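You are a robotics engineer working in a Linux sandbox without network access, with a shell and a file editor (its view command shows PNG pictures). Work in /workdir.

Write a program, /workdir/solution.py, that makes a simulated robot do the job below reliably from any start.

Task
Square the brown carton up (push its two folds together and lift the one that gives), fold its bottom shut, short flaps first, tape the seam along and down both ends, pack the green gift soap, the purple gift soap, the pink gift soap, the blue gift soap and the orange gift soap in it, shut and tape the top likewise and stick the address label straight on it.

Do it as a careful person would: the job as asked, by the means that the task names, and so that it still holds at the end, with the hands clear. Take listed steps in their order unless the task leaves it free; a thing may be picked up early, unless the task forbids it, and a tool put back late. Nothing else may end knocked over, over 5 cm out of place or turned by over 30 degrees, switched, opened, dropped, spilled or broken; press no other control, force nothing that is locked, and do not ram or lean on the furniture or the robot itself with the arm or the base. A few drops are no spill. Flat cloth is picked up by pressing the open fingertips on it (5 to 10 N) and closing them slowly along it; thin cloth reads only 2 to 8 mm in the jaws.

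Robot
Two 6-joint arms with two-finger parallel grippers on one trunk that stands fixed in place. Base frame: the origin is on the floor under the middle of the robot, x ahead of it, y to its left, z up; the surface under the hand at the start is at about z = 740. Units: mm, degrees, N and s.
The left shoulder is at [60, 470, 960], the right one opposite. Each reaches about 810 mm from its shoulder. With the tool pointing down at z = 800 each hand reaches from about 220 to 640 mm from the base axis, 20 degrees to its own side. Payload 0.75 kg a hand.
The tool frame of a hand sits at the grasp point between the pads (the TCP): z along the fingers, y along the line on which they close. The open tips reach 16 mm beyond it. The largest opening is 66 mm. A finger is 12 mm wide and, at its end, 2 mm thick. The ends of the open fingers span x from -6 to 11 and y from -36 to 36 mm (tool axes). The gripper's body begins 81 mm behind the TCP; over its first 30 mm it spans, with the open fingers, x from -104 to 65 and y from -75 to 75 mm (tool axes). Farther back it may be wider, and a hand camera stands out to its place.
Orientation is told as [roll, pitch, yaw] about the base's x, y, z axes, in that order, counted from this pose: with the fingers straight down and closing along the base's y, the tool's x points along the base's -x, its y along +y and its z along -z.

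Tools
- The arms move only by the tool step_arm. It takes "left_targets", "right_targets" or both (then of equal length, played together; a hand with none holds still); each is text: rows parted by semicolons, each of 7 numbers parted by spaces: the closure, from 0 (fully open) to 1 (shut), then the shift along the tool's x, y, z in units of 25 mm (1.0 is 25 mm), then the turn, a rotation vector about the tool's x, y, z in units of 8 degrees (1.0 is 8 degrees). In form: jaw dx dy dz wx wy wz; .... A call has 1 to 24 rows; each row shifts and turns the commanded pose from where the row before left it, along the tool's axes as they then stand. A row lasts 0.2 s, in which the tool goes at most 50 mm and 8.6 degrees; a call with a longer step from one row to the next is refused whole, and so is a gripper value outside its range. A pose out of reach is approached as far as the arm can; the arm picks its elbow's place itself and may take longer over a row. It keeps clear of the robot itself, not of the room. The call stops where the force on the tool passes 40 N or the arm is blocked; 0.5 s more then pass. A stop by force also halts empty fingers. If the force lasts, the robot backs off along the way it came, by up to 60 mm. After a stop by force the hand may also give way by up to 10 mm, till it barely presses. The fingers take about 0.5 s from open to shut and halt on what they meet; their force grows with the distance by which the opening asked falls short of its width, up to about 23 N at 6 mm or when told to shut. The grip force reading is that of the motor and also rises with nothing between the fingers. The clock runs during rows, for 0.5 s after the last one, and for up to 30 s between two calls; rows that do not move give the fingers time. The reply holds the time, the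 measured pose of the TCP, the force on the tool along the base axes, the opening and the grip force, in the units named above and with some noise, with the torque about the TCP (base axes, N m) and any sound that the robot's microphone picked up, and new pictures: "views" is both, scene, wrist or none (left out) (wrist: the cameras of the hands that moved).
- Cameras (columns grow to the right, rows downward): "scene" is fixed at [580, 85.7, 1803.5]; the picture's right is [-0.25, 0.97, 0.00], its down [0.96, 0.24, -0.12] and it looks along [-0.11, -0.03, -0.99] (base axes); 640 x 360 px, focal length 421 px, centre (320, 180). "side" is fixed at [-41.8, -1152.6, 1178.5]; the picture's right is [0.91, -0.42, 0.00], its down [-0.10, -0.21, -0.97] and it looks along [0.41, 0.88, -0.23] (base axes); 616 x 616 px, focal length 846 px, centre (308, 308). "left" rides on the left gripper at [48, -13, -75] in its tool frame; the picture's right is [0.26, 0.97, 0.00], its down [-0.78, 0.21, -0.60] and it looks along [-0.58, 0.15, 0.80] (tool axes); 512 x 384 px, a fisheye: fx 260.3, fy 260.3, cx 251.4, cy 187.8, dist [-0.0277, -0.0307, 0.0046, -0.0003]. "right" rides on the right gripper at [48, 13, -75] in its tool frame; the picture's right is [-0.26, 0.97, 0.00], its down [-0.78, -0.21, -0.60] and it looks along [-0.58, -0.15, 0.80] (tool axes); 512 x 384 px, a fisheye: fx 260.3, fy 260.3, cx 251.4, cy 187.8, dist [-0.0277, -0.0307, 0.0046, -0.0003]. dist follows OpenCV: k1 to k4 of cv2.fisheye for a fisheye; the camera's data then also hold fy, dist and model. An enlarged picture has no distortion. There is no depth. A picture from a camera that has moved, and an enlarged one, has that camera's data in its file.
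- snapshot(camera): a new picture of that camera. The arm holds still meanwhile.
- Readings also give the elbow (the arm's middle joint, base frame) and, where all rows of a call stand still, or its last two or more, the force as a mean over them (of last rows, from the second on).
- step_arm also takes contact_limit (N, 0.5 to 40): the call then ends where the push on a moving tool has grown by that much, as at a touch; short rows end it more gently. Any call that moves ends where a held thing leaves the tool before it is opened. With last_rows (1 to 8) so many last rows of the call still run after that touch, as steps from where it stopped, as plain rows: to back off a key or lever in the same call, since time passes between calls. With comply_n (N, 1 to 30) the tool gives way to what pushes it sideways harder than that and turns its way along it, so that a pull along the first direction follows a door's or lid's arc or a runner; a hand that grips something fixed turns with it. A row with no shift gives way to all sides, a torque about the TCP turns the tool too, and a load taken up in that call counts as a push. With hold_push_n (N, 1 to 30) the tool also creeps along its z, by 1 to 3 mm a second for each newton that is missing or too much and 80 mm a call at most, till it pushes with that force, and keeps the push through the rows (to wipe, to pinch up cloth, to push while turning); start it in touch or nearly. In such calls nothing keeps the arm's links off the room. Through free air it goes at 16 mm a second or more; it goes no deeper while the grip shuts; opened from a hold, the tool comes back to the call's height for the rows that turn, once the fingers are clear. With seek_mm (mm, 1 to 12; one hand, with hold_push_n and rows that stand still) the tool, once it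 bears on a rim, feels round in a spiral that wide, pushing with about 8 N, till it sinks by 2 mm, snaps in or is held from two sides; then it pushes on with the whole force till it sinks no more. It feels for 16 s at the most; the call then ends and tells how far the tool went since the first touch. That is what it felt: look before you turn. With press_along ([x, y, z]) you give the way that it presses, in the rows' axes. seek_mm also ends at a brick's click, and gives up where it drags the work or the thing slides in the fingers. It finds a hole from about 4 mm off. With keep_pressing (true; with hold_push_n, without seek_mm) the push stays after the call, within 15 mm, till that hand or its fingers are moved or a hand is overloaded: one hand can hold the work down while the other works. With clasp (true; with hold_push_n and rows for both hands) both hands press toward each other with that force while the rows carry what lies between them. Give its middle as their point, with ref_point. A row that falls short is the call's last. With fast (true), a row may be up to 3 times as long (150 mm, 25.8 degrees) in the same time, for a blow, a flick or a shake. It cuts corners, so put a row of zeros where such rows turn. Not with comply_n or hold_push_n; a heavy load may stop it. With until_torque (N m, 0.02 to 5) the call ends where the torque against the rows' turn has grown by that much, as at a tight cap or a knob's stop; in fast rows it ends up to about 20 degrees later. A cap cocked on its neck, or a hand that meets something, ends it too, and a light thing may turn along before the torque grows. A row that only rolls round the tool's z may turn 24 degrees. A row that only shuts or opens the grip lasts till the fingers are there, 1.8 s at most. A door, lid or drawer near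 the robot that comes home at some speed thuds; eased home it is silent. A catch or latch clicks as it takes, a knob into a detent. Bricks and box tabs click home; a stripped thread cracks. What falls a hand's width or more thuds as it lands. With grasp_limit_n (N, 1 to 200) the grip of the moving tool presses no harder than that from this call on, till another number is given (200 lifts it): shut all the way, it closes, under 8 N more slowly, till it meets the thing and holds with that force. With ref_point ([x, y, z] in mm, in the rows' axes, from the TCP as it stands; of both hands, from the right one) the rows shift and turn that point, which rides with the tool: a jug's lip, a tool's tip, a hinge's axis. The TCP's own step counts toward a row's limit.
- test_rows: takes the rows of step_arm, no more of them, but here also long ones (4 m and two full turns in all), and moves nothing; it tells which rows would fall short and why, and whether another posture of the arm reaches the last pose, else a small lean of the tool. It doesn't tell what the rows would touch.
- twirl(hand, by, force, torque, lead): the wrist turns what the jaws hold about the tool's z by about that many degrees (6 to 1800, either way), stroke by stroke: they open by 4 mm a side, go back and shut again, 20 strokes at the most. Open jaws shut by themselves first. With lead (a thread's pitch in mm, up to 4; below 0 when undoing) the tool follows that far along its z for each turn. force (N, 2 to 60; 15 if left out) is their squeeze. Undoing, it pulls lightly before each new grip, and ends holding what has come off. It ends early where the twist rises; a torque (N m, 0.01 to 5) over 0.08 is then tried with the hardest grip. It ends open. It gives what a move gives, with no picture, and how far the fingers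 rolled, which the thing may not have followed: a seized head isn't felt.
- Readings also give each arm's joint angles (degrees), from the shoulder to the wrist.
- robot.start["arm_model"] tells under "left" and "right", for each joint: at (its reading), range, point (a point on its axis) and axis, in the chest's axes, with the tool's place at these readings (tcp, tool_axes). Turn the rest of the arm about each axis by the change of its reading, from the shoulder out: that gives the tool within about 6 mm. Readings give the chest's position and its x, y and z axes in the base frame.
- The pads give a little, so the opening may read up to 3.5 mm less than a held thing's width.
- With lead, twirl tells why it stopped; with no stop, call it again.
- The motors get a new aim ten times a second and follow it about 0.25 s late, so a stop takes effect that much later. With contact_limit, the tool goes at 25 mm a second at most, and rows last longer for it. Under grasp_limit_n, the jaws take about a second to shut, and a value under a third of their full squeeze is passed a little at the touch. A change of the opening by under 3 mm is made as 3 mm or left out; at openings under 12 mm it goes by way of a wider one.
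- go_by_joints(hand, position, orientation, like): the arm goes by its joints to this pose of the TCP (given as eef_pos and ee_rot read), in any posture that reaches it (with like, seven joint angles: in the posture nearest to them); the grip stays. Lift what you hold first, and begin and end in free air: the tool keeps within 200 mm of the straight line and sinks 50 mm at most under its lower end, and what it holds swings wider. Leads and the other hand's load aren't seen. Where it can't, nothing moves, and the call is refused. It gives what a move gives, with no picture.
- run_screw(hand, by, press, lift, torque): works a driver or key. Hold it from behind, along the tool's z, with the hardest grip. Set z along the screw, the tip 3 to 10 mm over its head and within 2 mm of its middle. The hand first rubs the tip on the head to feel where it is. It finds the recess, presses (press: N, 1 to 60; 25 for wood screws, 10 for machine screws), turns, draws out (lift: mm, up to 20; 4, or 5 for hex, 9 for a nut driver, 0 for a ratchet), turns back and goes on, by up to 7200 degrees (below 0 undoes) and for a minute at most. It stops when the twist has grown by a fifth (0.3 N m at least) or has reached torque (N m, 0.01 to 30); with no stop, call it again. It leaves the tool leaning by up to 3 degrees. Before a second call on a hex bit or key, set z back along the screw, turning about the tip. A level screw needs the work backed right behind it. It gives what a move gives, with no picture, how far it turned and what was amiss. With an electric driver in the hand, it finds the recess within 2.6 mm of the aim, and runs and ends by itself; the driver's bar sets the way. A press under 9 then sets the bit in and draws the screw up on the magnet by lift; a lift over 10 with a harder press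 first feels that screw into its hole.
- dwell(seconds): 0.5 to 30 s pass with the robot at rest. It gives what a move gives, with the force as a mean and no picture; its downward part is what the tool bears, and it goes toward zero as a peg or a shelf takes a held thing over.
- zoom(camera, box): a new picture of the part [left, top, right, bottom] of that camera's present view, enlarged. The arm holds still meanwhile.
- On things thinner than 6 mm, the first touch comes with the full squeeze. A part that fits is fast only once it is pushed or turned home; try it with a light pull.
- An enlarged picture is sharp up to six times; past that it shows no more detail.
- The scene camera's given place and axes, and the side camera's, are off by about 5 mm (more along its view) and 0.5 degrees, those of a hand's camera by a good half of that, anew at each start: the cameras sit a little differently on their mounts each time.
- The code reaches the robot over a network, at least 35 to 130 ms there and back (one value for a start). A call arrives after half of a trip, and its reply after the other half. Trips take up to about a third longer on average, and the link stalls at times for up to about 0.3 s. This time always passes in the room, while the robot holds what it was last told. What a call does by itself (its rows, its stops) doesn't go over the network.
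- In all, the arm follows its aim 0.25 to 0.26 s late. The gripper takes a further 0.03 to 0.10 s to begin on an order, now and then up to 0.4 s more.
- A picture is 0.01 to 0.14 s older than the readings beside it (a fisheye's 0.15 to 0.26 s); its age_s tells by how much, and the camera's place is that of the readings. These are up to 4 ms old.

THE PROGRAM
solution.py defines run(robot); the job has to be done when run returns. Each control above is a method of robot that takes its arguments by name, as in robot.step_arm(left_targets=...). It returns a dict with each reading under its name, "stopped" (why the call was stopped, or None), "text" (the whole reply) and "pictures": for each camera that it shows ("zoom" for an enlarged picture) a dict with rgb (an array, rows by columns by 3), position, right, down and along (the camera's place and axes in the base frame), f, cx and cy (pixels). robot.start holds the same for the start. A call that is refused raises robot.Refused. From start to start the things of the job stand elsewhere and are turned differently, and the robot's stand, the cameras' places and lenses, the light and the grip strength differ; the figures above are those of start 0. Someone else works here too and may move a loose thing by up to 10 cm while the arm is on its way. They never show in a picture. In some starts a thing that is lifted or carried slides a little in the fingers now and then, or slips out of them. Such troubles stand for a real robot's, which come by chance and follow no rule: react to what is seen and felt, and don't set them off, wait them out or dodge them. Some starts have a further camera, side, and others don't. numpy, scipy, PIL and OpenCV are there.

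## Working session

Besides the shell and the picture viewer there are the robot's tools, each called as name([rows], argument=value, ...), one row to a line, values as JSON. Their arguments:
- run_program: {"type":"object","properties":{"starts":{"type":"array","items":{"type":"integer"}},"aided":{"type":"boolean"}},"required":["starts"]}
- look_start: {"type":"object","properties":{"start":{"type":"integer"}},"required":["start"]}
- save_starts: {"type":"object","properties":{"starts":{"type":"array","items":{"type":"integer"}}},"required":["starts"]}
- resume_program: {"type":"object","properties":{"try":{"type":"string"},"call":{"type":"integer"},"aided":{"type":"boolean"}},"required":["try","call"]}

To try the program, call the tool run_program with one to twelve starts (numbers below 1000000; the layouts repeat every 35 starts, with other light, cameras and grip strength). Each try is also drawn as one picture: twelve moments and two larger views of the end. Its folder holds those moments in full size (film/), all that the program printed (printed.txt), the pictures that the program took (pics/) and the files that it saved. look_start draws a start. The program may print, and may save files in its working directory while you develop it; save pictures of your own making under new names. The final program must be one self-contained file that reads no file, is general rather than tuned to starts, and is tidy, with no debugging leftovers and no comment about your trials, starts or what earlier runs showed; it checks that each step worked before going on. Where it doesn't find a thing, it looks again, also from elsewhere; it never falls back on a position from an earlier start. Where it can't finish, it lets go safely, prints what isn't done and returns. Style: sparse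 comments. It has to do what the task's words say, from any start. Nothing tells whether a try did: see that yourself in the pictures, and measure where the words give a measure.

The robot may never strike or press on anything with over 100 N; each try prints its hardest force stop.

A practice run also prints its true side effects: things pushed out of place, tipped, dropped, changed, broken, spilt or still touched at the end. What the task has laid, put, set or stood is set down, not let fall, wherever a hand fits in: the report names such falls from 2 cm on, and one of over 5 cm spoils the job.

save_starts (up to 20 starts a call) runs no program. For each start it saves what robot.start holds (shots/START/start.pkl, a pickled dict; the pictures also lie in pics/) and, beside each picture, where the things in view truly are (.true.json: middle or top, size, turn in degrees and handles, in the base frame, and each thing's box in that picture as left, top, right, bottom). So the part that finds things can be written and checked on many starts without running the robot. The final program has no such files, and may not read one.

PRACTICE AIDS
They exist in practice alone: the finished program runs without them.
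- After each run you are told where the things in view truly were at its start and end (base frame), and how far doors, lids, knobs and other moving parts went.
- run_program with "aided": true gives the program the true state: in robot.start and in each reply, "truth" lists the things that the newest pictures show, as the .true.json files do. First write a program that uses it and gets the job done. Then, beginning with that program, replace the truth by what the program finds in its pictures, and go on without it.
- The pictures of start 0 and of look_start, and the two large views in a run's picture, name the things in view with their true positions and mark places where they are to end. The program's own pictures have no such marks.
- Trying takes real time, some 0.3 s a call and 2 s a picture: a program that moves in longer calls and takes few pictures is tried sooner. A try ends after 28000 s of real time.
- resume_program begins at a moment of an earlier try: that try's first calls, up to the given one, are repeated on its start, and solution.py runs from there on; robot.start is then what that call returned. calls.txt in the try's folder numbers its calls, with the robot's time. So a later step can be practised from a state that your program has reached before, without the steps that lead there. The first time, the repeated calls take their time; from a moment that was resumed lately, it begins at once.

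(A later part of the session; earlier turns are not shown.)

```bash
cd /workdir && cat f/a_geo.py f/b_arm.py
```

```text
"""Square up a flat carton, shut and tape its bottom, pack five soaps, shut and tape its top, label it.

Units are mm, degrees, N and s. Places are those that the scene camera sees; each arm is tied to them
by showing that camera its fingertips.
"""
from contextlib import suppress
from itertools import product, zip_longest
from typing import NamedTuple

import cv2
import numpy as np
from scipy.optimize import least_squares, linear_sum_assignment
from scipy.spatial.transform import Rotation


class Trouble(Exception):
    """A step did not go as planned."""


# ---------------------------------------------------------------------------------------- geometry

def vec(*values):
    return np.array(values, float)


ZERO, UP = vec(0, 0, 0), vec(0, 0, 1)
TABLE = 740
FINGERS_DOWN = np.diag([-1.0, 1.0, -1.0])
norm = np.linalg.norm


def sin(angle):
    return np.sin(np.radians(angle))


def cos(angle):
    return np.cos(np.radians(angle))


def tan(angle):
    return np.tan(np.radians(angle))


def atan(y, x):
    return np.degrees(np.arctan2(y, x))


def acos(value):
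    return np.degrees(np.arccos(np.clip(value, -1, 1)))


def wrap(angle, period=360):
    return (angle + period / 2) % period - period / 2


def unit(vector):
    return vector / norm(vector)


def bearing(vector):
    return atan(vector[1], vector[0])


def heading(angle):
    return vec(cos(angle), sin(angle), 0)


def level(point, z):
    return vec(point[0], point[1], z)


def rot_y(angle):
    c, s = cos(angle), sin(angle)
    return np.array([[c, 0, s], [0, 1, 0], [-s, 0, c]])


def rot_z(angle):
    c, s = cos(angle), sin(angle)
    return np.array([[c, -s, 0], [s, c, 0], [0, 0, 1]])


def turn(axis, angle=1):
    return Rotation.from_rotvec(np.radians(axis * angle)).as_matrix()


def turn_between(first, second):
    return np.degrees(Rotation.from_matrix(first.T @ second).as_rotvec())


def aim(azimuth, dip, roll=0):
    """Tool axes with the fingers pointing toward `azimuth` and `dip` degrees below level."""
    return rot_z(azimuth) @ rot_y(90 + dip) @ rot_z(roll)


def frame(fingers, closing):
    z = unit(fingers)
    y = unit(closing - z * (closing @ z))
    return np.column_stack([np.cross(y, z), y, z])


class Thing(NamedTuple):
    """Something that lies level, and the bearing of its length."""
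    middle: np.ndarray
    angle: float

    def at(self, along, across, up=0):
        return self.middle + rot_z(self.angle) @ vec(along, across, up)

    def carrying(self, pose, goal):
        """Where a pose gets to that rides along as the thing is moved to `goal`."""
        twist = rot_z(wrap(goal.angle - self.angle, 180))
        return pose._replace(at=goal.middle + twist @ (pose.at - self.middle), rot=twist @ pose.rot)

    def ahead(self, points):
        return (points - self.middle) @ heading(self.angle)


class To(NamedTuple):
    """A waypoint of a hand's working point; what is None stays as it is."""
    at: np.ndarray = None
    rot: np.ndarray = None
    jaw: float = None
    push: np.ndarray = None

    def by(self, shift):
        return self._replace(at=self.at + shift)

    def pushing(self, force):
        return self._replace(push=force)

    def shut(self, jaw=1):
        return self._replace(jaw=jaw)

    def then(self, way):
        return To(*(old if new is None else new for old, new in zip(self, way)))

    def toward(self, end, part):
        return To(self.at + (end.at - self.at) * part, self.rot @ turn(turn_between(self.rot, end.rot), part),
                  end.jaw, self.push + (end.push - self.push) * part)


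# -------------------------------------------------------------------------------------------- arms

JOINT_RANGE = np.array([[-175, 175], [-104, 70], [2, 178], [-175, 175], [-105, 126], [-175, 175]], float)
STIFFNESS = vec(77, 477, 409, 18, 67, 19)           # N m / rad
SAG = vec(0, .11, .1, .6, .35, 0)                   # degrees / N m
STICTION = vec(.13, .29, .2, .18, .24, .13)         # degrees
STICTION_LOADED = vec(0, .055, .045, 0, 0, 0)       # degrees / N m
UPPER_ARM, FOREARM, HAND = vec(60, 0, 300), 300, 199.7
REACH = 558                                         # shoulder to wrist; farther out the joints bind
TIP = vec(0, 0, 16)
HAND_OUTLINE = np.array([(x, side * y, z) for side in (-1, 1) for x, y, z in (
    (0, 36, 16), (25, 75, -73), (-25, 75, -73), (25, 75, -98), (-25, 75, -98), (65, 25, -70),
    (-110, 25, -96), (-110, 25, -138), (-45, 35, -200), *((36, 35, -back) for back in range(125, 201, 15)))], float)
CLUTTER_TOP = 850


class Row(NamedTuple):
    """Joint angles that are wanted, and those that must be ordered to get them from soft joints."""
    wanted: np.ndarray
    ordered: np.ndarray
    jaw: float
    push: np.ndarray
    slack: np.ndarray


def margin(q):
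    return np.minimum(q - JOINT_RANGE[:, 0], JOINT_RANGE[:, 1] - q).min()


class Arm:
    def __init__(self, rig, name):
        self.rig, self.name = rig, name
        self.side = 1 if name == "right" else -1
        self.shoulder = vec(60, -470 * self.side, 960)
        self.zero = np.zeros(6)     # how far the joints truly stand from their readings
        self.bias = np.zeros(6)
        self.busy = False
        self.empty()
        self.read(rig.robot.start)
        self.rest(0)

    def empty(self):
        self.tip, self.load, self.held = TIP, 0, np.zeros((0, 3))

    def pose(self, q):
        tcp, rot, _ = self.forward(q)
        return To(tcp + rot @ self.tip, rot, self.row.jaw, self.row.push)

    @property
    def at(self):
        return self.pose(self.q).at

    @property
    def rot(self):
        return self.pose(self.q).rot

    @property
    def goal(self):
        return self.pose(self.row.wanted)

    @property
    def lag(self):
        return self.goal.at - self.at

    def read(self, reply):
        rot = Rotation.from_euler("xyz", reply[self.name + "_ee_rot"], True).as_matrix() @ FINGERS_DOWN
        self.gap, self.force = reply[self.name + "_finger_gap"], reply[self.name + "_force"]
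        self.q = np.delete(vec(*reply[self.name + "_joint angles"]), 2)
        for q in self.inverse(To(reply[self.name + "_eef_pos"] + rot @ self.tip, rot)):
            finer = wrap(q + self.zero)
            if abs(finer[4]) > 8 and np.abs(finer - self.q).max() < 5:
                self.q = finer

    def rest(self, jaw):
        self.row, self.synced = Row(self.q, self.q, jaw, ZERO, np.zeros(6)), False

    def forward(self, q):
        """The TCP, the tool's axes, and a point and an axis for each joint."""
        s, q = self.side, q + self.zero
        waist = rot_z(s * q[0])
        forearm = waist @ rot_y(q[1] + q[2])
        rolled = forearm @ rot_z(s * q[3])
        rot = rolled @ rot_y(q[4]) @ rot_z(s * q[5])
        shoulder = self.shoulder
        elbow = shoulder + waist @ rot_y(q[1]) @ UPPER_ARM
        wrist = elbow + FOREARM * forearm[:, 2]
        points = np.array([shoulder, shoulder, elbow, wrist, wrist, wrist])
        axes = np.array([s * UP, waist[:, 1], waist[:, 1], s * forearm[:, 2], rolled[:, 1], s * rot[:, 2]])
        return wrist + HAND * rot[:, 2], rot, (points, axes)

    def wrist(self, pose):
        return pose.at - pose.rot @ (self.tip + HAND * UP) - self.shoulder

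    def eased(self, pose):
        """The pose, with the hand leant back about its working point as far as the arm's reach asks."""
        wrist, point = self.wrist(pose), pose.at - self.shoulder
        if norm(wrist) <= REACH:
            return pose
        hand, distance = norm(point - wrist), norm(point)
        lean = (acos(unit(point - wrist) @ unit(point))
                - acos((hand ** 2 + distance ** 2 - REACH ** 2) / (2 * hand * distance)))
        return pose._replace(rot=turn(unit(np.cross(wrist, point)), -min(lean, 35)) @ pose.rot)

    def inverse(self, pose):
        """The joint angles for a pose, with the wrist bent either way."""
        wrist, upper, crank = self.wrist(pose), norm(UPPER_ARM), atan(UPPER_ARM[0], UPPER_ARM[2])
        span = norm(wrist)
        if span > upper + FOREARM - 1:
            return []
        waist = bearing(wrist)
        lean = acos(wrist[2] / span) - acos((upper ** 2 + span ** 2 - FOREARM ** 2) / (2 * upper * span))
        bend = acos((span ** 2 - upper ** 2 - FOREARM ** 2) / (2 * upper * FOREARM))
        w = (rot_z(waist) @ rot_y(lean + bend)).T @ pose.rot
        return [wrap(vec(self.side * waist, lean - crank, bend + crank, self.side * atan(s * w[1, 2], s * w[0, 2]),
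                         s * acos(w[2, 2]), self.side * atan(s * w[2, 1], -s * w[2, 0])) - self.zero) for s in (1, -1)]

    def track(self, poses, q):
        """Joint angles along poses, going on from q without regard to the joints' ranges."""
        path = []
        for pose in poses:
            steps = [wrap(other - q) for other in self.inverse(self.eased(pose))]
            if not steps:
                raise Trouble(f"the {self.name} hand cannot reach {pose.at.round()}")
            q = q + min(steps, key=lambda step: np.abs(step).max())
            path.append(q)

    def postures(self, poses):
        """For each way to bend the wrist: its least margin along poses, and its angles at the first."""
        poses = [pose.pushing(ZERO) for pose in poses]
        fine = poses[:1] + [a.toward(b, t) for a, b in zip(poses, poses[1:]) for t in (.25, .5, .75, 1)]
        if any(not self.inverse(self.eased(pose)) for pose in fine):
            return []
        paths = [self.track(fine, q) for q in self.inverse(self.eased(poses[0]))]
        return [(min(min(margin(q), 2 * abs(q[4])) for q in path), path[0]) for path in paths]

    def jacobian(self, q):
        tcp, rot, (points, axes) = self.forward(q)
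        return np.cross(axes, tcp + rot @ self.tip - points).T / 1000

    def gravity(self, q):
        tcp, rot, (points, axes) = self.forward(q)
        shoulder, elbow, wrist = points[1:4]
        masses = ((1, .8, shoulder + .8 * (elbow - shoulder)), (2, 1.1, (elbow + wrist) / 2),
                  (5, 1.1, wrist + 90 * rot[:, 2]), (5, self.load, tcp + 60 * rot[:, 2]))
        return sum(9.81e-3 * kg * np.cross(centre - points, axes)[:, 2] * (np.arange(6) <= last)
                   for last, kg, centre in masses)

    def rows(self, steps):
        """Turn (angles, jaw, push) steps into rows that make up for sag, friction and the push."""
        last, rows = self.row, []
        for q, jaw, push in steps:
            if margin(q) < -8 or np.abs(q - last.wanted).max() > 60:
                raise Trouble(f"the {self.name} wrist cannot turn that way")
            q = np.clip(q, *JOINT_RANGE.T)
            slack, weight = np.clip(last.slack + (q - last.wanted) / .04, -1, 1), self.gravity(q)
            ordered = (q + self.bias - SAG * weight + (STICTION + STICTION_LOADED * np.abs(weight)) * slack
                       + np.degrees(self.jacobian(q).T @ push / STIFFNESS))
            count = self.count(last.ordered, ordered, 48, 8.4)
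            rows += [Row(q, part, jaw, push, slack) for part in np.linspace(last.ordered, ordered, count + 1)[1:]]
            last = rows[-1]
        return rows

    def count(self, first, last, shift, angle):
        """How many rows a move by the joints needs to keep each within a shift and a turn."""
        parts = 1 + int(np.abs(last - first).max() / 10)
        poses = [self.forward(q - self.zero) for q in np.linspace(first, last, parts + 1)]
        return 1 + int(parts * max(max(norm(b[0] - a[0]) / shift, norm(turn_between(a[1], b[1])) / angle)
                                   for a, b in zip(poses, poses[1:])))

    def spell(self, rows):
        poses = [self.forward(row.ordered - self.zero) for row in [self.row] + rows]
        return ";".join(" ".join(f"{value:.5f}" for value in (
            row.jaw, *a[1].T @ (b[0] - a[0]) / 25, *turn_between(a[1], b[1]) / 8))
            for row, a, b in zip(rows, poses, poses[1:]))

    def sweep(self, postures, speed):
        steps, last = [], self.row.wanted
        for q in postures:
            count = max(self.count(last, q, speed * .2, 7.8), int(np.abs(q - last).max() / 14) + 1)
            steps += [(part, self.row.jaw, ZERO) for part in np.linspace(last, q, count + 1)[1:]]
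            last = q
        return steps

    def jump(self, wanted, ordered):
        tcp, rot, _ = self.forward(ordered - self.zero)
        self.rig.call("go_by_joints", hand=self.name, position=tcp.tolist(),
                      orientation=Rotation.from_matrix(rot @ FINGERS_DOWN).as_euler("xyz", True).tolist(),
                      like=np.insert(ordered, 2, 0).tolist())
        self.row, self.synced = self.row._replace(wanted=wanted, ordered=ordered), True

    def sync(self):
        """After a stop the robot's aim is only roughly known, and rows count from it."""
        if not self.synced:
            self.jump(self.row.wanted, self.row.ordered)

    def outline(self, q):
        tcp, rot, _ = self.forward(q)
        return tcp + np.vstack([HAND_OUTLINE, self.held]) @ rot.T

    def first_allowed(self, poses):
        """The first of some near poses that the robot does not find too close to its own deck."""
        for pose in map(self.goal.then, poses):
            row = self.rows([(self.track([pose], self.row.wanted)[0], pose.jaw, pose.push)])[-1]
            if "fall short" not in self.rig.call("test_rows", **{self.name + "_targets": self.spell([row])})["text"]:
                break
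        return pose

    def is_free(self, q):
        points = self.outline(q)
        other = self.rig.left if self is self.rig.right else self.rig.right
        elbow, wrist = other.forward(other.q)[2][0][2:4]
        links = np.vstack([np.linspace(elbow, wrist, 5), other.outline(other.q)])
        return (points[:, 2] > self.rig.floor(points)).all() and norm(points[:, None] - links, axis=2).min() > 55

    def route(self, goal):
        """Postures that lead to `goal`, raised at the shoulder just enough to pass over everything."""
        for lifts in sorted(product(range(0, 73, 8), repeat=2), key=lambda pair: sum(pair) + max(pair) / 2):
            vias = [np.maximum(q - vec(0, lift, 0, 0, 0, 0), np.minimum(q, JOINT_RANGE[:, 0] + 25))
                    for q, lift in zip((self.row.wanted, goal), lifts)]
            if all(map(self.is_free, vias)) and all(map(self.is_free, np.linspace(*vias, 30))):
                return vias + [goal]
        raise Trouble(f"the {self.name} arm has no free way")

    def glide(self, postures, speed=220):
        """Go through postures by the joints. Rows cannot pass a straight wrist, so that is jumped over."""
        self.bias, pending, last = np.zeros(6), [], self.row.wanted
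        self.sync()
        for q in postures:
            if last[4] * q[4] < 0:
                before, after = (last + (q - last) * np.clip((abs(last[4]) + d) / abs(q - last)[4], 0, 1)
                                 for d in (-14, 14))
                self.rig.play({self: self.sweep(pending + [before], speed)})
                self.jump(after, after)
                pending = []
            pending.append(q)
            last = q
        self.rig.play({self: self.sweep(pending, speed)})

    def posture(self, *poses):
        """The joint angles for the first pose that serve the later ones best."""
        choices = [(least, q) for least, q in self.postures(poses) if least > 0]
        if not choices:
            raise Trouble(f"the {self.name} hand cannot reach {poses[0].at.round()} and on")
        return max(choices, key=lambda c: min(c[0], 25) - np.abs(c[1] - self.q).max() / 50 + 4 * (c[1][4] > 0))[1]

    def travel(self, *poses):
        if poses[0].jaw is not None:
            self.row = self.row._replace(jaw=poses[0].jaw)
        self.glide(self.route(self.posture(*poses)))

    def approach(self, start, *later, back=UP * 70):
        self.travel(start.by(back), start, *later)
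        self.go(start)

    def move(self, *way, **options):
        self.rig.move({self: way}, **options)

    def shift(self, *shifts, **options):
        start = self.goal.at
        self.move(*(To(start + total, push=ZERO) for total in np.cumsum(shifts, axis=0)), **options)

    def go(self, *way, **options):
        self.move(*way, **options)
        self.rig.trim(self)

    def grip(self, jaw, rows=3, **options):
        self.rig.play({self: [(self.row.wanted, jaw, self.row.push)] * rows}, **options)

    def lower(self, goal):
        """Go down in short moves, so that what is in the way is noticed before it is pressed hard."""
        start = self.goal
        for part in np.linspace(0, 1, int(norm(goal.at - start.at) / 8) + 2)[1:]:
            height = self.at[2]
            self.move(start.toward(start.then(goal), part), speed=25)
            if self.lag[2] < -4.5 and height - self.at[2] < 3:
                raise Trouble(f"something is in the {self.name} hand's way")

    def feel(self, reach, step=1.5):
        """Creep down until more than the joints' friction holds the hand back; give the height at which it rests."""
        start, forces = self.goal.at, []
        for depth in np.arange(step, reach + 2 * step, step):
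            self.move(To(start - UP * depth), speed=20)
            if len(forces) > 2 and self.force[2] > 1.2 * np.median(forces) + 4:
                return self.at[2]
            forces.append(self.force[2])
        raise Trouble(f"the {self.name} hand felt nothing")

    def press(self, force):
        """Bear on what the hand touches, with every joint's friction taken up the way that it pushes."""
        self.row = self.row._replace(wanted=self.q, slack=np.clip(self.jacobian(self.q).T @ force / .3, -1, 1))
        self.move(To(push=force), To())

    def hold_down(self, pose, force):
        self.move(pose.pushing(-force / 3 * UP), speed=30)
        self.press(-force * UP)

    def relax(self):
        self.row = self.row._replace(slack=-self.row.slack)
        self.move(To(push=ZERO), To())

    def let_go(self):
        """Set down what is still held, except the sticky label, and draw back."""
        with suppress(Trouble):
            if self.row.push.any():
                self.relax()
            if self.load and self.gap > 1:
                self.feel(self.at[2] - TABLE, 4)
        self.tip, self.load, self.busy = TIP, 0, False
        with suppress(Trouble):
            if self.gap > 1 and not len(self.held):
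                self.grip(max(.75 - self.gap / 66, 0), grasp_limit_n=200)
            if self.at[2] < 1000:
                self.shift(-40 * self.rot[:, 2], UP * 80)


class Rig:
    """Both arms, and the room that they have to keep clear of."""

    def __init__(self, robot):
        self.robot, self.sounds = robot, []
        self.left, self.right = self.arms = Arm(self, "left"), Arm(self, "right")
        self.card, self.carton = Thing(vec(540, 0, TABLE), 0), None

    def floor(self, points):
        """How high a travelling hand must stay over these places."""
        floor = np.clip(TABLE + 1.6 * (self.card.ahead(points) + 40), CLUTTER_TOP, 1040)
        if self.carton is not None:
            floor = np.maximum(floor, self.carton.roof(points))
        return floor

    def call(self, tool, **options):
        try:
            reply = getattr(self.robot, tool)(**options)
        except self.robot.Refused as refusal:
            raise Trouble(f"{tool} was refused: {refusal}") from None
        for line in reply["text"].splitlines():
            if line.startswith("heard:"):
                self.sounds += line[6:].replace(",", " ").split()
        for arm in self.arms if "left_eef_pos" in reply else ():
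            arm.read(reply)
            if reply["stopped"]:
                arm.rest(arm.row.jaw)
            if arm.name + " hand out of reach" in reply["text"]:
                arm.synced = False
        if reply["stopped"]:
            raise Trouble(reply["stopped"])
        return reply

    def play(self, paths, **options):
        paths = {arm: arm.rows(steps) for arm, steps in paths.items()}
        count = max(map(len, paths.values()))
        for first in range(0, count, 24):
            targets = {}
            for arm, rows in paths.items():
                rows = (rows + rows[-1:] * count)[first:min(first + 24, count)]
                targets[arm.name + "_targets"], arm.row = arm.spell(rows), rows[-1]
            self.call("step_arm", views="none", **targets, **options)

    def move(self, ways, speed=100, spin=38, **options):
        """Take the hands through their waypoints on straight lines, in step with each other."""
        now, poses = {arm: arm.goal for arm in ways}, {arm: [] for arm in ways}
        for stage in zip_longest(*ways.values(), fillvalue=To()):
            legs = {arm: (now[arm], now[arm].then(way)) for arm, way in zip(ways, stage)}
            count = int(np.ceil(max(max(5 * norm(b.at - a.at) / speed, 5 * norm(turn_between(a.rot, b.rot)) / spin,
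                                        norm(b.push - a.push) / 3, 1) for a, b in legs.values())))
            for arm, (start, end) in legs.items():
                poses[arm] += [start.toward(end, (i + 1) / count) for i in range(count)]
                now[arm] = end
        self.play({arm: [(q, pose.jaw, pose.push) for q, pose in zip(arm.track(path, arm.row.wanted), path)]
                   for arm, path in poses.items()}, **options)

    def trim(self, *arms):
        """Work off what is left of the hands' lag in free air."""
        for _ in range(2):
            arms = [arm for arm in arms if norm(arm.lag) > 1]
            for arm in arms:
                error, slack = arm.row.wanted - arm.q, arm.row.slack
                off = np.abs(error) > .05
                arm.bias = np.clip(arm.bias + .7 * error * off * (np.abs(slack) > .99), -.35, .35)
                arm.row = arm.row._replace(slack=np.where(off, np.sign(error), slack))
            if arms:
                self.move({arm: [To()] * 2 for arm in arms})

    def follow(self, ways, tolerance=5, tries=3, most=12):
        """Like move, against a resistance: the push grows with the lag, up to `most` each way."""
        for stage in zip(*ways.values()):
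            for _ in range(tries):
                steps = {}
                for arm, way in zip(ways, stage):
                    jacobian = arm.jacobian(arm.q)
                    give, axes = np.linalg.eigh(1000 * (jacobian / STIFFNESS) @ jacobian.T)
                    push = axes.T @ arm.row.push + .7 * np.minimum(1 / give, 1.2) * (axes.T @ arm.lag)
                    steps[arm] = [way.pushing(axes @ np.clip(push, -most, most))]
                self.move(steps, speed=60)
                if all(norm(arm.lag) < tolerance for arm in ways):
                    break

    def wait(self, seconds):
        self.call("dwell", seconds=seconds)

    def tuck(self, *arms):
        """Fold arms away, out of the scene camera's sight and each other's way."""
        routes = {}
        for arm in arms or [arm for arm in self.arms if not arm.busy]:
            goal = np.r_[-50, -45, 122, arm.row.wanted[3:]]
            if np.abs(goal - arm.row.wanted).max() > 1:
                arm.sync()
                arm.bias, routes[arm] = np.zeros(6), arm.sweep(arm.route(goal), speed=235)
        if routes:
            self.play(routes)
```

```bash
cd /workdir && cat f/c_pic.py f/d_fit.py f/e_see.py
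```

```text
# ---------------------------------------------------------------------------------------- pictures

class Picture:
    def __init__(self, data, error=np.zeros(6)):
        self.rgb = np.asarray(data["rgb"])
        self.place = vec(*data["position"]) + error[:3]
        self.axes = np.array([data[name] for name in ("right", "down", "along")], float) @ turn(error[3:]).T
        self.focal, self.centre = data["f"], vec(data["cx"], data["cy"])

    def pixel(self, points):
        local = (points - self.place) @ self.axes.T
        return self.centre + self.focal * local[..., :2] / np.maximum(local[..., 2:], 1)

    def scale(self, point):
        """Pixels to the millimetre."""
        return self.focal / ((point - self.place) @ self.axes[2])

    def point(self, pixels, z):
        rays = (pixels - self.centre) / self.focal @ self.axes[:2] + self.axes[2]
        return self.place + rays * (z - self.place[2]) / rays[..., 2:]

    def colours(self, points):
        return cv2.remap(self.rgb, np.float32(self.pixel(points)), None, cv2.INTER_LINEAR,
                         borderMode=cv2.BORDER_REPLICATE).astype(np.float32)


def grid(centre, angle, half_length, half_width, step):
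    """Level points round `centre`: rows follow each other along `angle`, columns to the left of it."""
    along, across = (np.arange(-half, half + step / 2, step)[:, None] for half in (half_length, half_width))
    return centre + (along * heading(angle))[:, None] + across * heading(angle + 90)


def polygon(corners, shape):
    mask = np.zeros(shape, np.uint8)
    cv2.fillConvexPoly(mask, cv2.convexHull(np.round(corners * 16).astype(np.int32)), 255, cv2.LINE_AA, 4)
    return mask.astype(np.float32) / 255


class Eye:
    """The scene camera. It is tied to the arms by the fingertips that it has seen."""

    SPREAD = np.r_[[6] * 3, [.5] * 3, [1.3, .4, .4, 3, 1.7, 3] * 2]
    SHOWN = ((67, 51, 69, -72, 81, 73), (76, 47, 87, -99, 52, 85), (61, 42, 98, 26, -32, 27),
             (41, 58, 64, -102, -71, 18), (29, 35, 101, -81, -53, 47))

    def __init__(self, rig):
        self.rig, self.error = rig, np.zeros(6)
        self.whole = rig.robot.start["pictures"]["scene"]
        self.sights = []

    def overview(self):
        return Picture(self.rig.call("snapshot", camera="scene")["pictures"]["scene"], self.error)

    def zoom(self, point, span):
        whole = Picture(self.whole, self.error)
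        size = vec(*whole.rgb.shape[1::-1])
        half = size / 2 * min(span * whole.scale(point) / size[1], 1)
        middle = np.clip(whole.pixel(point), half, size - half)
        box = [int(value) for value in (*middle - half, *middle + half)]
        return self.rig.call("zoom", camera="scene", box=box)["pictures"]["zoom"]

    def close_up(self, point, span):
        return Picture(self.zoom(point, span), self.error)

    def glance(self, arm):
        """A picture of what lies before a hand's fingers."""
        data = self.rig.call("zoom", camera=arm.name, box=[76, 30, 436, 300])["pictures"]["zoom"]
        (tcp, rot, _), (read_tcp, read_rot, _) = arm.forward(arm.q), arm.forward(arm.q - arm.zero)
        place, twist = vec(*data["position"]), rot @ read_rot.T
        return Picture(data, np.r_[tcp + twist @ (place - read_tcp) - place, turn_between(np.eye(3), twist)])

    def from_hand(self, point):
        arm = min(self.rig.arms, key=lambda arm: norm(point - arm.shoulder) + 1000 * arm.busy)
        rot = aim(bearing(point - arm.shoulder), 86)
        arm.empty()
        arm.travel(To(point + rot @ vec(130, 0, -160), rot, 0))
        arm.grip(0, rows=1)
        picture = self.glance(arm)
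        self.rig.tuck(arm)
        return picture

    def find(self, name, finder, point, span):
        """What `finder` makes of a picture of a place; failing that, of a wider one, then of one from a hand."""
        for view in (lambda: self.close_up(point, span), lambda: self.close_up(point, 1.5 * span),
                     lambda: self.from_hand(point)):
            found = finder(view())
            if found:
                return found
        raise Trouble(f"{name} was not found")

    def survey(self):
        def tied(arm):
            return sum(sight[0] is arm for sight in self.sights) >= 3

        for arm in self.rig.arms:
            for q in () if tied(arm) else self.SHOWN:
                self.show(arm, q)
            self.rig.tuck(arm)
            if not tied(arm):
                raise Trouble(f"the scene camera did not see the {arm.name} fingers")

    def show(self, arm, q):
        arm.row = arm.row._replace(jaw=0)
        arm.glide(arm.route(vec(*q)))
        arm.grip(0, rows=1)
        data = self.zoom(arm.at, 190)
        pixels = find_fingertips(Picture(data, self.error), *arm.forward(arm.q)[:2])
        if pixels is not None:
            self.sights.append((arm, arm.q, data, pixels))
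            self.refit()

    def refit(self):
        def misfit(errors):
            self.error, self.rig.left.zero, self.rig.right.zero = np.split(errors * self.SPREAD, 3)
            misses = []
            for arm, q, data, pixels in self.sights:
                tcp, rot, _ = arm.forward(q)
                picture = Picture(data, self.error)
                first, second = (picture.pixel(tcp + OPEN_TIPS @ rot.T) - pixels) / picture.scale(tcp)
                misses += [*(first + second) / 2, *(first - second)]
            return np.r_[errors, 2.5 * np.arcsinh(np.array(misses) / 2.5)]

        misfit(least_squares(misfit, np.zeros(18)).x)


OPEN_TIPS = np.array([(2.7, -34, 13.3), (2.7, 34, 13.3)])


def find_fingertips(picture, tcp, rot):
    """The pixels of the open fingers' two tips, dark against wood or card."""
    scale = picture.scale(tcp)
    half, span, play = (int(mm * scale) for mm in (30, 45, 4))
    warmth = picture.rgb @ np.float32([1, 0, -.8])
    places, matches = picture.pixel(tcp + OPEN_TIPS @ rot.T), []
    for side, tip, place in zip((-1, 1), OPEN_TIPS, places):
        def finger(length, grow):
            sections = ((grow, 5, -1, 1), (-length, 5 + .35 * length, .07 * length - 1, .48 * length + 1))
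            corners = [(a * (x + grow), side * y, z) for z, x, inside, outside in sections
                       for a in (-1, 1) for y in (inside - grow, outside + grow)]
            return polygon(picture.pixel(tcp + (tip + corners) @ rot.T) - place + half, (2 * half + 1,) * 2)

        inner, outer = finger(16, 0), finger(16, 3) * (1 - finger(40, 0))
        patch = cv2.getRectSubPix(warmth, (2 * (half + span) + 1,) * 2, tuple(place))
        low, high = np.percentile(patch, [3, 80])
        behind = np.clip((patch - low) / (high - low) * 4 - 1.5, 0, 1).astype(np.float32)
        matches.append(cv2.matchTemplate(behind, outer / outer.sum() - inner / inner.sum(), cv2.TM_CCORR))
    both = sum(cv2.dilate(match, np.ones((2 * play + 1,) * 2)) for match in matches)
    near = polygon(cv2.minMaxLoc(both)[3] + (play + 1) * vec((-1, -1), (-1, 1), (1, -1), (1, 1)), both.shape)
    peaks = [cv2.minMaxLoc(match * near) for match in matches]
    if min(peak[1] for peak in peaks) > .55:
        return places + np.array([peak[3] for peak in peaks]) - span


# --------------------------------------------------------------------------- shapes seen in pictures

class Edges:
    """How strongly, and which way, edges run in a picture; shapes made of quadrangles are fitted to it."""

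    def __init__(self, picture, near):
        self.picture, self.scale = picture, picture.scale(near)
        tones = np.log(cv2.GaussianBlur(picture.rgb.astype(np.float32), (0, 0), max(.7 * self.scale, .7)) + 12)
        tones += 1.5 * (tones - tones.mean(axis=2, keepdims=True))
        down, right = np.gradient(tones, axis=(0, 1))
        strength = (right ** 2 + down ** 2).sum(axis=2)
        field = np.dstack([(down ** 2 - right ** 2).sum(axis=2), -2 * (right * down).sum(axis=2)])
        self.field = field / (strength + 8 * np.median(strength))[..., None]

    def visible(self, quads):
        """Sample places on the edges that nothing hides: the corners between which they lie, and where."""
        corners = quads.reshape(-1, 3)
        ends = np.roll(np.arange(len(corners)).reshape(-1, 4), -1, axis=1).ravel()
        counts = (norm(corners[ends] - corners, axis=1) / 8).astype(int) + 1
        first = np.repeat(np.arange(len(corners)), counts)
        part = np.concatenate([(np.arange(count) + .5) / count for count in counts])[:, None]
        points = corners[first] + (corners[ends[first]] - corners[first]) * part
        rays = self.picture.place - points
        rays /= norm(rays, axis=1, keepdims=True)
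        seen = ~np.tril(norm(points[:, None] - points, axis=2) < 3.5, -1).any(axis=1)
        for origin, one, _, other in quads:
            sides = np.broadcast_to(np.column_stack([one - origin, other - origin]), (len(points), 3, 2))
            hit = np.linalg.solve(np.dstack([sides, 1e-6 - rays]), (points - origin)[..., None])[..., 0]
            seen &= (np.abs(hit[:, :2] - .5).max(axis=1) > .495) | (hit[:, 2] < 2.5)
        return first[seen], ends[first][seen], part[seen]

    def scores(self, quads, samples, field):
        first, second, part = samples
        pixels = self.picture.pixel(quads.reshape(len(quads), -1, 3)).astype(np.float32)
        x, y = (pixels[:, second] - pixels[:, first]).transpose(2, 0, 1)
        found = cv2.remap(field, pixels[:, first] + np.dstack([x, y]) * part.astype(np.float32), None, cv2.INTER_LINEAR)
        return ((x * x - y * y) * found[..., 0] + 2 * x * y * found[..., 1]) / (x * x + y * y + 4)

    def fit(self, shape, guess, span, lever):
        """The state within `span` of `guess` in which `shape` fits best, and how well (up to 1).

        `lever` tells how many millimetres the edges move for each unit of the state.
        """
        random = np.random.default_rng(0)
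        count = int(np.clip(np.prod(np.maximum(span * lever / 2.5, 1)[:4]), 300, 40000))
        states, best = guess + span * random.uniform(-1, 1, (count, len(guess))), guess
        for blur in (5, 4, 3, 3, 2, 2, 1.5, 1.5, 1, 1, 1, 1):
            samples = self.visible(shape(best[None])[0])
            field = cv2.GaussianBlur(self.field, (0, 0), blur * self.scale)
            scores = np.concatenate([self.scores(shape(some), samples, field).mean(axis=1)
                                     for some in np.array_split(states, len(states) // 300)])
            order = np.argsort(-scores * (1 - .1 * (((states - guess) / (span + 1e-6)) ** 2).mean(axis=1)))
            elite, best = states[order[:10 + int(10 * blur)]], states[order[:4]].mean(axis=0)
            best = best if blur < 2 else elite[0]
            steps = random.normal(size=(500, len(guess))) * random.uniform(0, blur, (500, 1)) / lever
            states = np.vstack([elite, np.clip(np.resize(elite, steps.shape) + steps, guess - span, guess + span)])
        return best, scores[order[0]]


def placed(points, states):
    """Points of a shape in the base frame, for states that begin with x, y and a turn."""
    x, y, angle = states[:, :3, None, None].transpose(1, 0, 2, 3)
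    along, across, z = np.moveaxis(points, -1, 0)
    return np.stack([x + along * cos(angle) - across * sin(angle), y + along * sin(angle) + across * cos(angle),
                     z + 0 * x], axis=-1)


def prism(outline, bottom, top):
    return [[(*a, bottom), (*b, bottom), (*b, top), (*a, top)] for a, b in zip(outline, np.roll(outline, -1, axis=0))]


def block(length, width, bottom, top):
    """The shape of a block's top and sides; with no height, of a sheet."""
    ring = np.array([(-1, -1), (1, -1), (1, 1), (-1, 1)]) * vec(length, width) / 2
    quads = [[(*corner, top) for corner in ring]] + (prism(ring, bottom, top) if top > bottom else [])
    return lambda states: placed(np.array(quads), states)


def drooping_label(z):
    """The shape of the label when one end is held at this height."""
    corners = np.array([[(-57, -38, z), (53, -38, z - 26), (53, 38, z - 30), (-57, 38, z - 3)]])
    return lambda states: placed(corners, states)


LYING, ON_FLAPS, ON_END, STANDING = "lying", "on its flaps", "on its end", "standing"
LONG, SHORT, DEEP, FLAP, TAPE = 111.5, 76.5, 48, 75, 48


class Carton:
    """Where the carton is and how it is folded. On the table, `u` runs along it and `n` across it.

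    Its state is x, y, the bearing of n, the angle between its walls, and how far the upper flaps at
    +u, -u, +n and -n are folded in. A lying carton is placed by the middle of its lowest wall.
    """

    LEVER = vec(1, 1, 2, 1.8, 1, 1, 1, 1)

    def __init__(self, stance, place, angle, corner=90, flaps=(0, 0, 0, 0)):
        self.stance, self.angle, self.corner, self.flaps = stance, angle, corner, vec(*flaps)
        self.state = vec(place[0], place[1], angle, corner, *flaps)
        self.taped = all(self.flaps == 90)
        self.n, self.u = heading(angle), heading(angle + 90)
        self.height = {LYING: 0, ON_FLAPS: 2 * DEEP + FLAP - 2, ON_END: 2 * LONG, STANDING: 2 * DEEP - 1}[stance]
        self.top = level(place, TABLE + self.height)
        self.corners = self.panels(self.state[None]).reshape(-1, 3)
        self.middle = self.corners.reshape(4, 12, 3)[:, :4].mean(axis=(0, 1))

    def at(self, along, across, up):
        return self.top + self.u * along + self.n * across + UP * up

    def moved(self, place, angle):
        return Carton(self.stance, place, angle, self.corner, self.flaps)

    def folded(self, *flaps):
        return Carton(self.stance, self.top, self.angle, self.corner, flaps)

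    def panels(self, states):
        count, quads = len(states), []
        lower = np.full(count, 0 if self.stance in (LYING, ON_FLAPS) else 90)
        for upper, (out, depth, half, hinge) in zip(states[:, 4:].T, (
                (vec(1, 0, 0), LONG, SHORT, DEEP - 5), (vec(-1, 0, 0), LONG, SHORT, DEEP - 5),
                (vec(0, 1, 0), SHORT, LONG, DEEP - 1), (vec(0, -1, 0), SHORT, LONG, DEEP - 1))):
            side, foot = np.cross(UP, out), np.tile(out * (depth - 1), (count, 1))
            quads.append([foot + side * a * (half - 1) + UP * b * hinge for a, b in ((-1, -1), (1, -1), (1, 1), (-1, 1))])
            for way, angle in ((UP, upper[:, None]), (-UP, lower[:, None])):
                bare = FLAP - TAPE / 2 * (self.taped and half == LONG and way is UP)
                root, flap = foot + way * hinge, bare * (way * cos(angle) - out * sin(angle))
                quads.append([root + side * a * (half - 4) + b * flap for a, b in ((-1, 0), (1, 0), (1, 1), (-1, 1))])
        u, n, h = np.array(quads).transpose(3, 2, 0, 1)
        corner = states[:, 3, None, None]
        if self.stance == LYING:
            n = n + SHORT - 1
            points = h, u - n * cos(corner), TABLE + 3 + n * sin(corner) + np.minimum(n, 4) * cos(corner)
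        elif self.stance == ON_END:
            points = n, -h, TABLE + LONG + u
        else:
            points = n * sin(corner), u - n * cos(corner), self.top[2] - DEEP + 1 + h
        return placed(np.stack(points, axis=-1), states)

    def tumbled(self, place, rot, gap):
        """A function that takes a pose along as the carton is turned by `rot` and held `gap` above `place`."""
        middle = level(place, TABLE + gap - ((self.corners - self.middle) @ rot.T)[:, 2].min())
        return lambda pose: pose._replace(at=middle + rot @ (pose.at - self.middle), rot=rot @ pose.rot)

    def roof(self, points, clearance=35):
        """How high a hand must stay over these places."""
        local, corners = ((p - self.top) @ np.array([self.u, self.n]).T for p in (points, self.corners))
        outside = np.maximum(corners.min(axis=0) - local, local - corners.max(axis=0)).max(axis=1)
        return np.where(outside < clearance, self.corners[:, 2].max() + .63 * clearance, 0)

    def fitted(self, edges, shift, swing, corner=0, flaps=0):
        span = np.r_[shift, shift, swing, corner, np.ones(4) * flaps * (not self.taped)]
        state, score = edges.fit(self.panels, self.state, span, self.LEVER)
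        return Carton(self.stance, state, state[2], state[3], state[4:].round()), score


# ------------------------------------------------------------------------------ things on the table

LABEL_TOP, HANDLE_HEIGHT, HUB_TOP, SOAP_TOP = 824, 778, 807, 779
WRAPPERS = {"green": 85, "purple": 295, "pink": 345, "blue": 220, "orange": 22}


def mean_over(image, step, angle, along, across):
    """At each cell of a grid, the image's mean over a turned rectangle that is given from that cell."""
    half = int(norm([np.abs(along).max(), np.abs(across).max()]) / step) + 1
    corners = np.array([rot_z(angle) @ vec(a, b, 0) for a in along for b in across])[:, 1::-1]
    kernel = polygon(corners / step + half, (2 * half + 1,) * 2)
    return cv2.filter2D(image, -1, kernel / kernel.sum())


def lighter_than_around(image, step, angle, parts, length, width):
    around = [mean_over(image, step, angle, along, across) for s in (-1, 1) for along, across in (
        (s * vec(length / 2 + 3, length / 2 + 10), vec(-.4, .4) * width),
        (vec(-.45, .45) * length, s * vec(width / 2 + 3, width / 2 + 10)))]
    inside = [mean_over(image, step, angle, vec(*part), vec(-.4, .4) * width) for part in parts]
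    return np.min(inside, axis=0) - np.mean(around, axis=0) - np.std(around, axis=0)


SOAP = block(77, 49, SOAP_TOP - 28, SOAP_TOP - 1)
HANDLE = block(129, 21, HANDLE_HEIGHT - 15, HANDLE_HEIGHT + 15)


def refined(picture, thing, shape, shift=8, swing=10, least=.25):
    guess = vec(*thing.middle[:2], thing.angle)
    state, score = Edges(picture, thing.middle).fit(shape, guess, vec(shift, shift, swing), vec(1, 1, .7))
    return Thing(level(state, thing.middle[2]), state[2]) if score > least else None


def find_label(picture, near, span, angle=0):
    """The white label, with its length within 20 degrees of `angle`."""
    points, angles = grid(near, 0, span, span, 3), angle + np.arange(-20, 21, 5)
    white = np.log(picture.colours(points)[..., 2] + 30)
    contrast = np.array([lighter_than_around(white, 3, a, ((-50, 0), (0, 50)), 114, 76) for a in angles])
    which, *cell = np.unravel_index(contrast.argmax(), contrast.shape)
    if contrast.max() > .15:
        return refined(picture, Thing(points[tuple(cell)], angles[which]), block(114, 76, near[2], near[2]))


def find_gun(picture, near):
    """The lying tape gun: the middle of its red handle, and the way from there along it to the roller."""
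    points = grid(level(near, HANDLE_HEIGHT), 0, 280, 200, 2)
    red, green, blue = picture.colours(points).transpose(2, 0, 1)
    mask = ((green < .6 * red) & (green - blue < .22 * (red - blue)) & (red > 35)).astype(np.uint8)
    mask = cv2.morphologyEx(cv2.morphologyEx(mask, cv2.MORPH_CLOSE, np.ones((2, 2))), cv2.MORPH_OPEN, np.ones((3, 3)))
    handles, hubs = [], []
    for contour in cv2.findContours(mask, cv2.RETR_EXTERNAL, cv2.CHAIN_APPROX_SIMPLE)[0]:
        (column, row), sides, _ = cv2.minAreaRect(contour)
        middle, (width, length) = points[0, 0] + 2 * vec(row, column, 0), 2 * np.sort(sides)
        if 105 < length < 165 and 14 < width < 52:
            handles.append(middle)
        elif 58 < width and length < 88:
            hubs.append(picture.point(picture.pixel(middle), HUB_TOP))
    for handle, hub in product(handles, hubs):
        if 108 < norm((hub - handle)[:2]) < 145:
            gun = Thing(handle, bearing(hub - handle) - atan(29, 122))
            return refined(picture, gun, HANDLE, 6, 2)


def find_soaps(picture, near, span):
    """Soaps, by their two bare ends, which are lighter than what lies round them."""
    points, angles = grid(level(near, SOAP_TOP), 0, span, span, 3), np.arange(0, 180, 7.5)
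    light = np.log(picture.colours(points)[..., 1] + 20)
    contrast = np.array([lighter_than_around(light, 3, a, ((-36, -26), (26, 36)), 78, 50) for a in angles])
    soaps = []
    while contrast.max() > .15:
        which, *cell = np.unravel_index(contrast.argmax(), contrast.shape)
        soap = Thing(points[tuple(cell)], angles[which])
        contrast[:, norm(points - soap.middle, axis=2) < 50] = 0
        soaps.append(refined(picture, soap, SOAP, least=.42))
    return [soap for soap in soaps if soap]


def likeness(picture, soap):
    """How much of each wrapper's hue the soap's band shows; glare makes all of them small."""
    rgb = picture.colours(grid(soap.middle, soap.angle, 19, 20, 2))
    hue, saturation, _ = cv2.cvtColor(rgb, cv2.COLOR_RGB2HSV).reshape(-1, 3).T
    return np.array([np.mean(saturation * np.exp(-(wrap(hue - other) / 30) ** 2)) for other in WRAPPERS.values()])


def taped_part(picture, carton):
    """How much of the seam is covered by the tape, which is more orange or shinier than the card beside it."""
    tones = np.log(picture.colours(grid(carton.top, carton.angle + 90, 100, 60, 2)) + 10)
    contrast = np.median(tones[:, 21:40], axis=1) - np.median(tones[:, np.r_[:13, -13:0]], axis=1)
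    return np.mean(norm(contrast, axis=1) > .11)


def find_bounds(picture, carton):
    """How far ahead the table begins, and the foot of the card that stands behind the carton."""
    middle = level(vec(470, carton.at(-75, 0, 0)[1]), TABLE)
    points = grid(middle, 0, 300, 420, 2)
    red, _, blue = cv2.blur(picture.colours(points), (7, 3)).transpose(2, 0, 1)
    x, on_carton = points[:, 0, 0], norm(points - carton.top, axis=2) < 80
    warm = red - blue > .72 * np.median((red - blue)[on_carton])
    grey = 1 - blue / (red + 1) < .72 * np.median((1 - blue / (red + 1))[on_carton])
    grey &= (x > carton.top[0] + 60)[:, None]
    grey[-1] = True
    foot, beside = x[grey.argmax(axis=0)][130:-130], points[0, 130:-130, 1] - middle[1]
    lines = np.array(list(product(x, np.arange(-15, 16))))
    near = np.maximum(4 - np.abs(lines[:, :1] - tan(lines[:, 1:]) * beside - foot), 0)
    ahead, angle = lines[(near * (foot < x[-1])).sum(axis=1).argmax()]
    return np.median(x[warm.argmax(axis=0)]), Thing(vec(ahead, middle[1], TABLE), angle)
```

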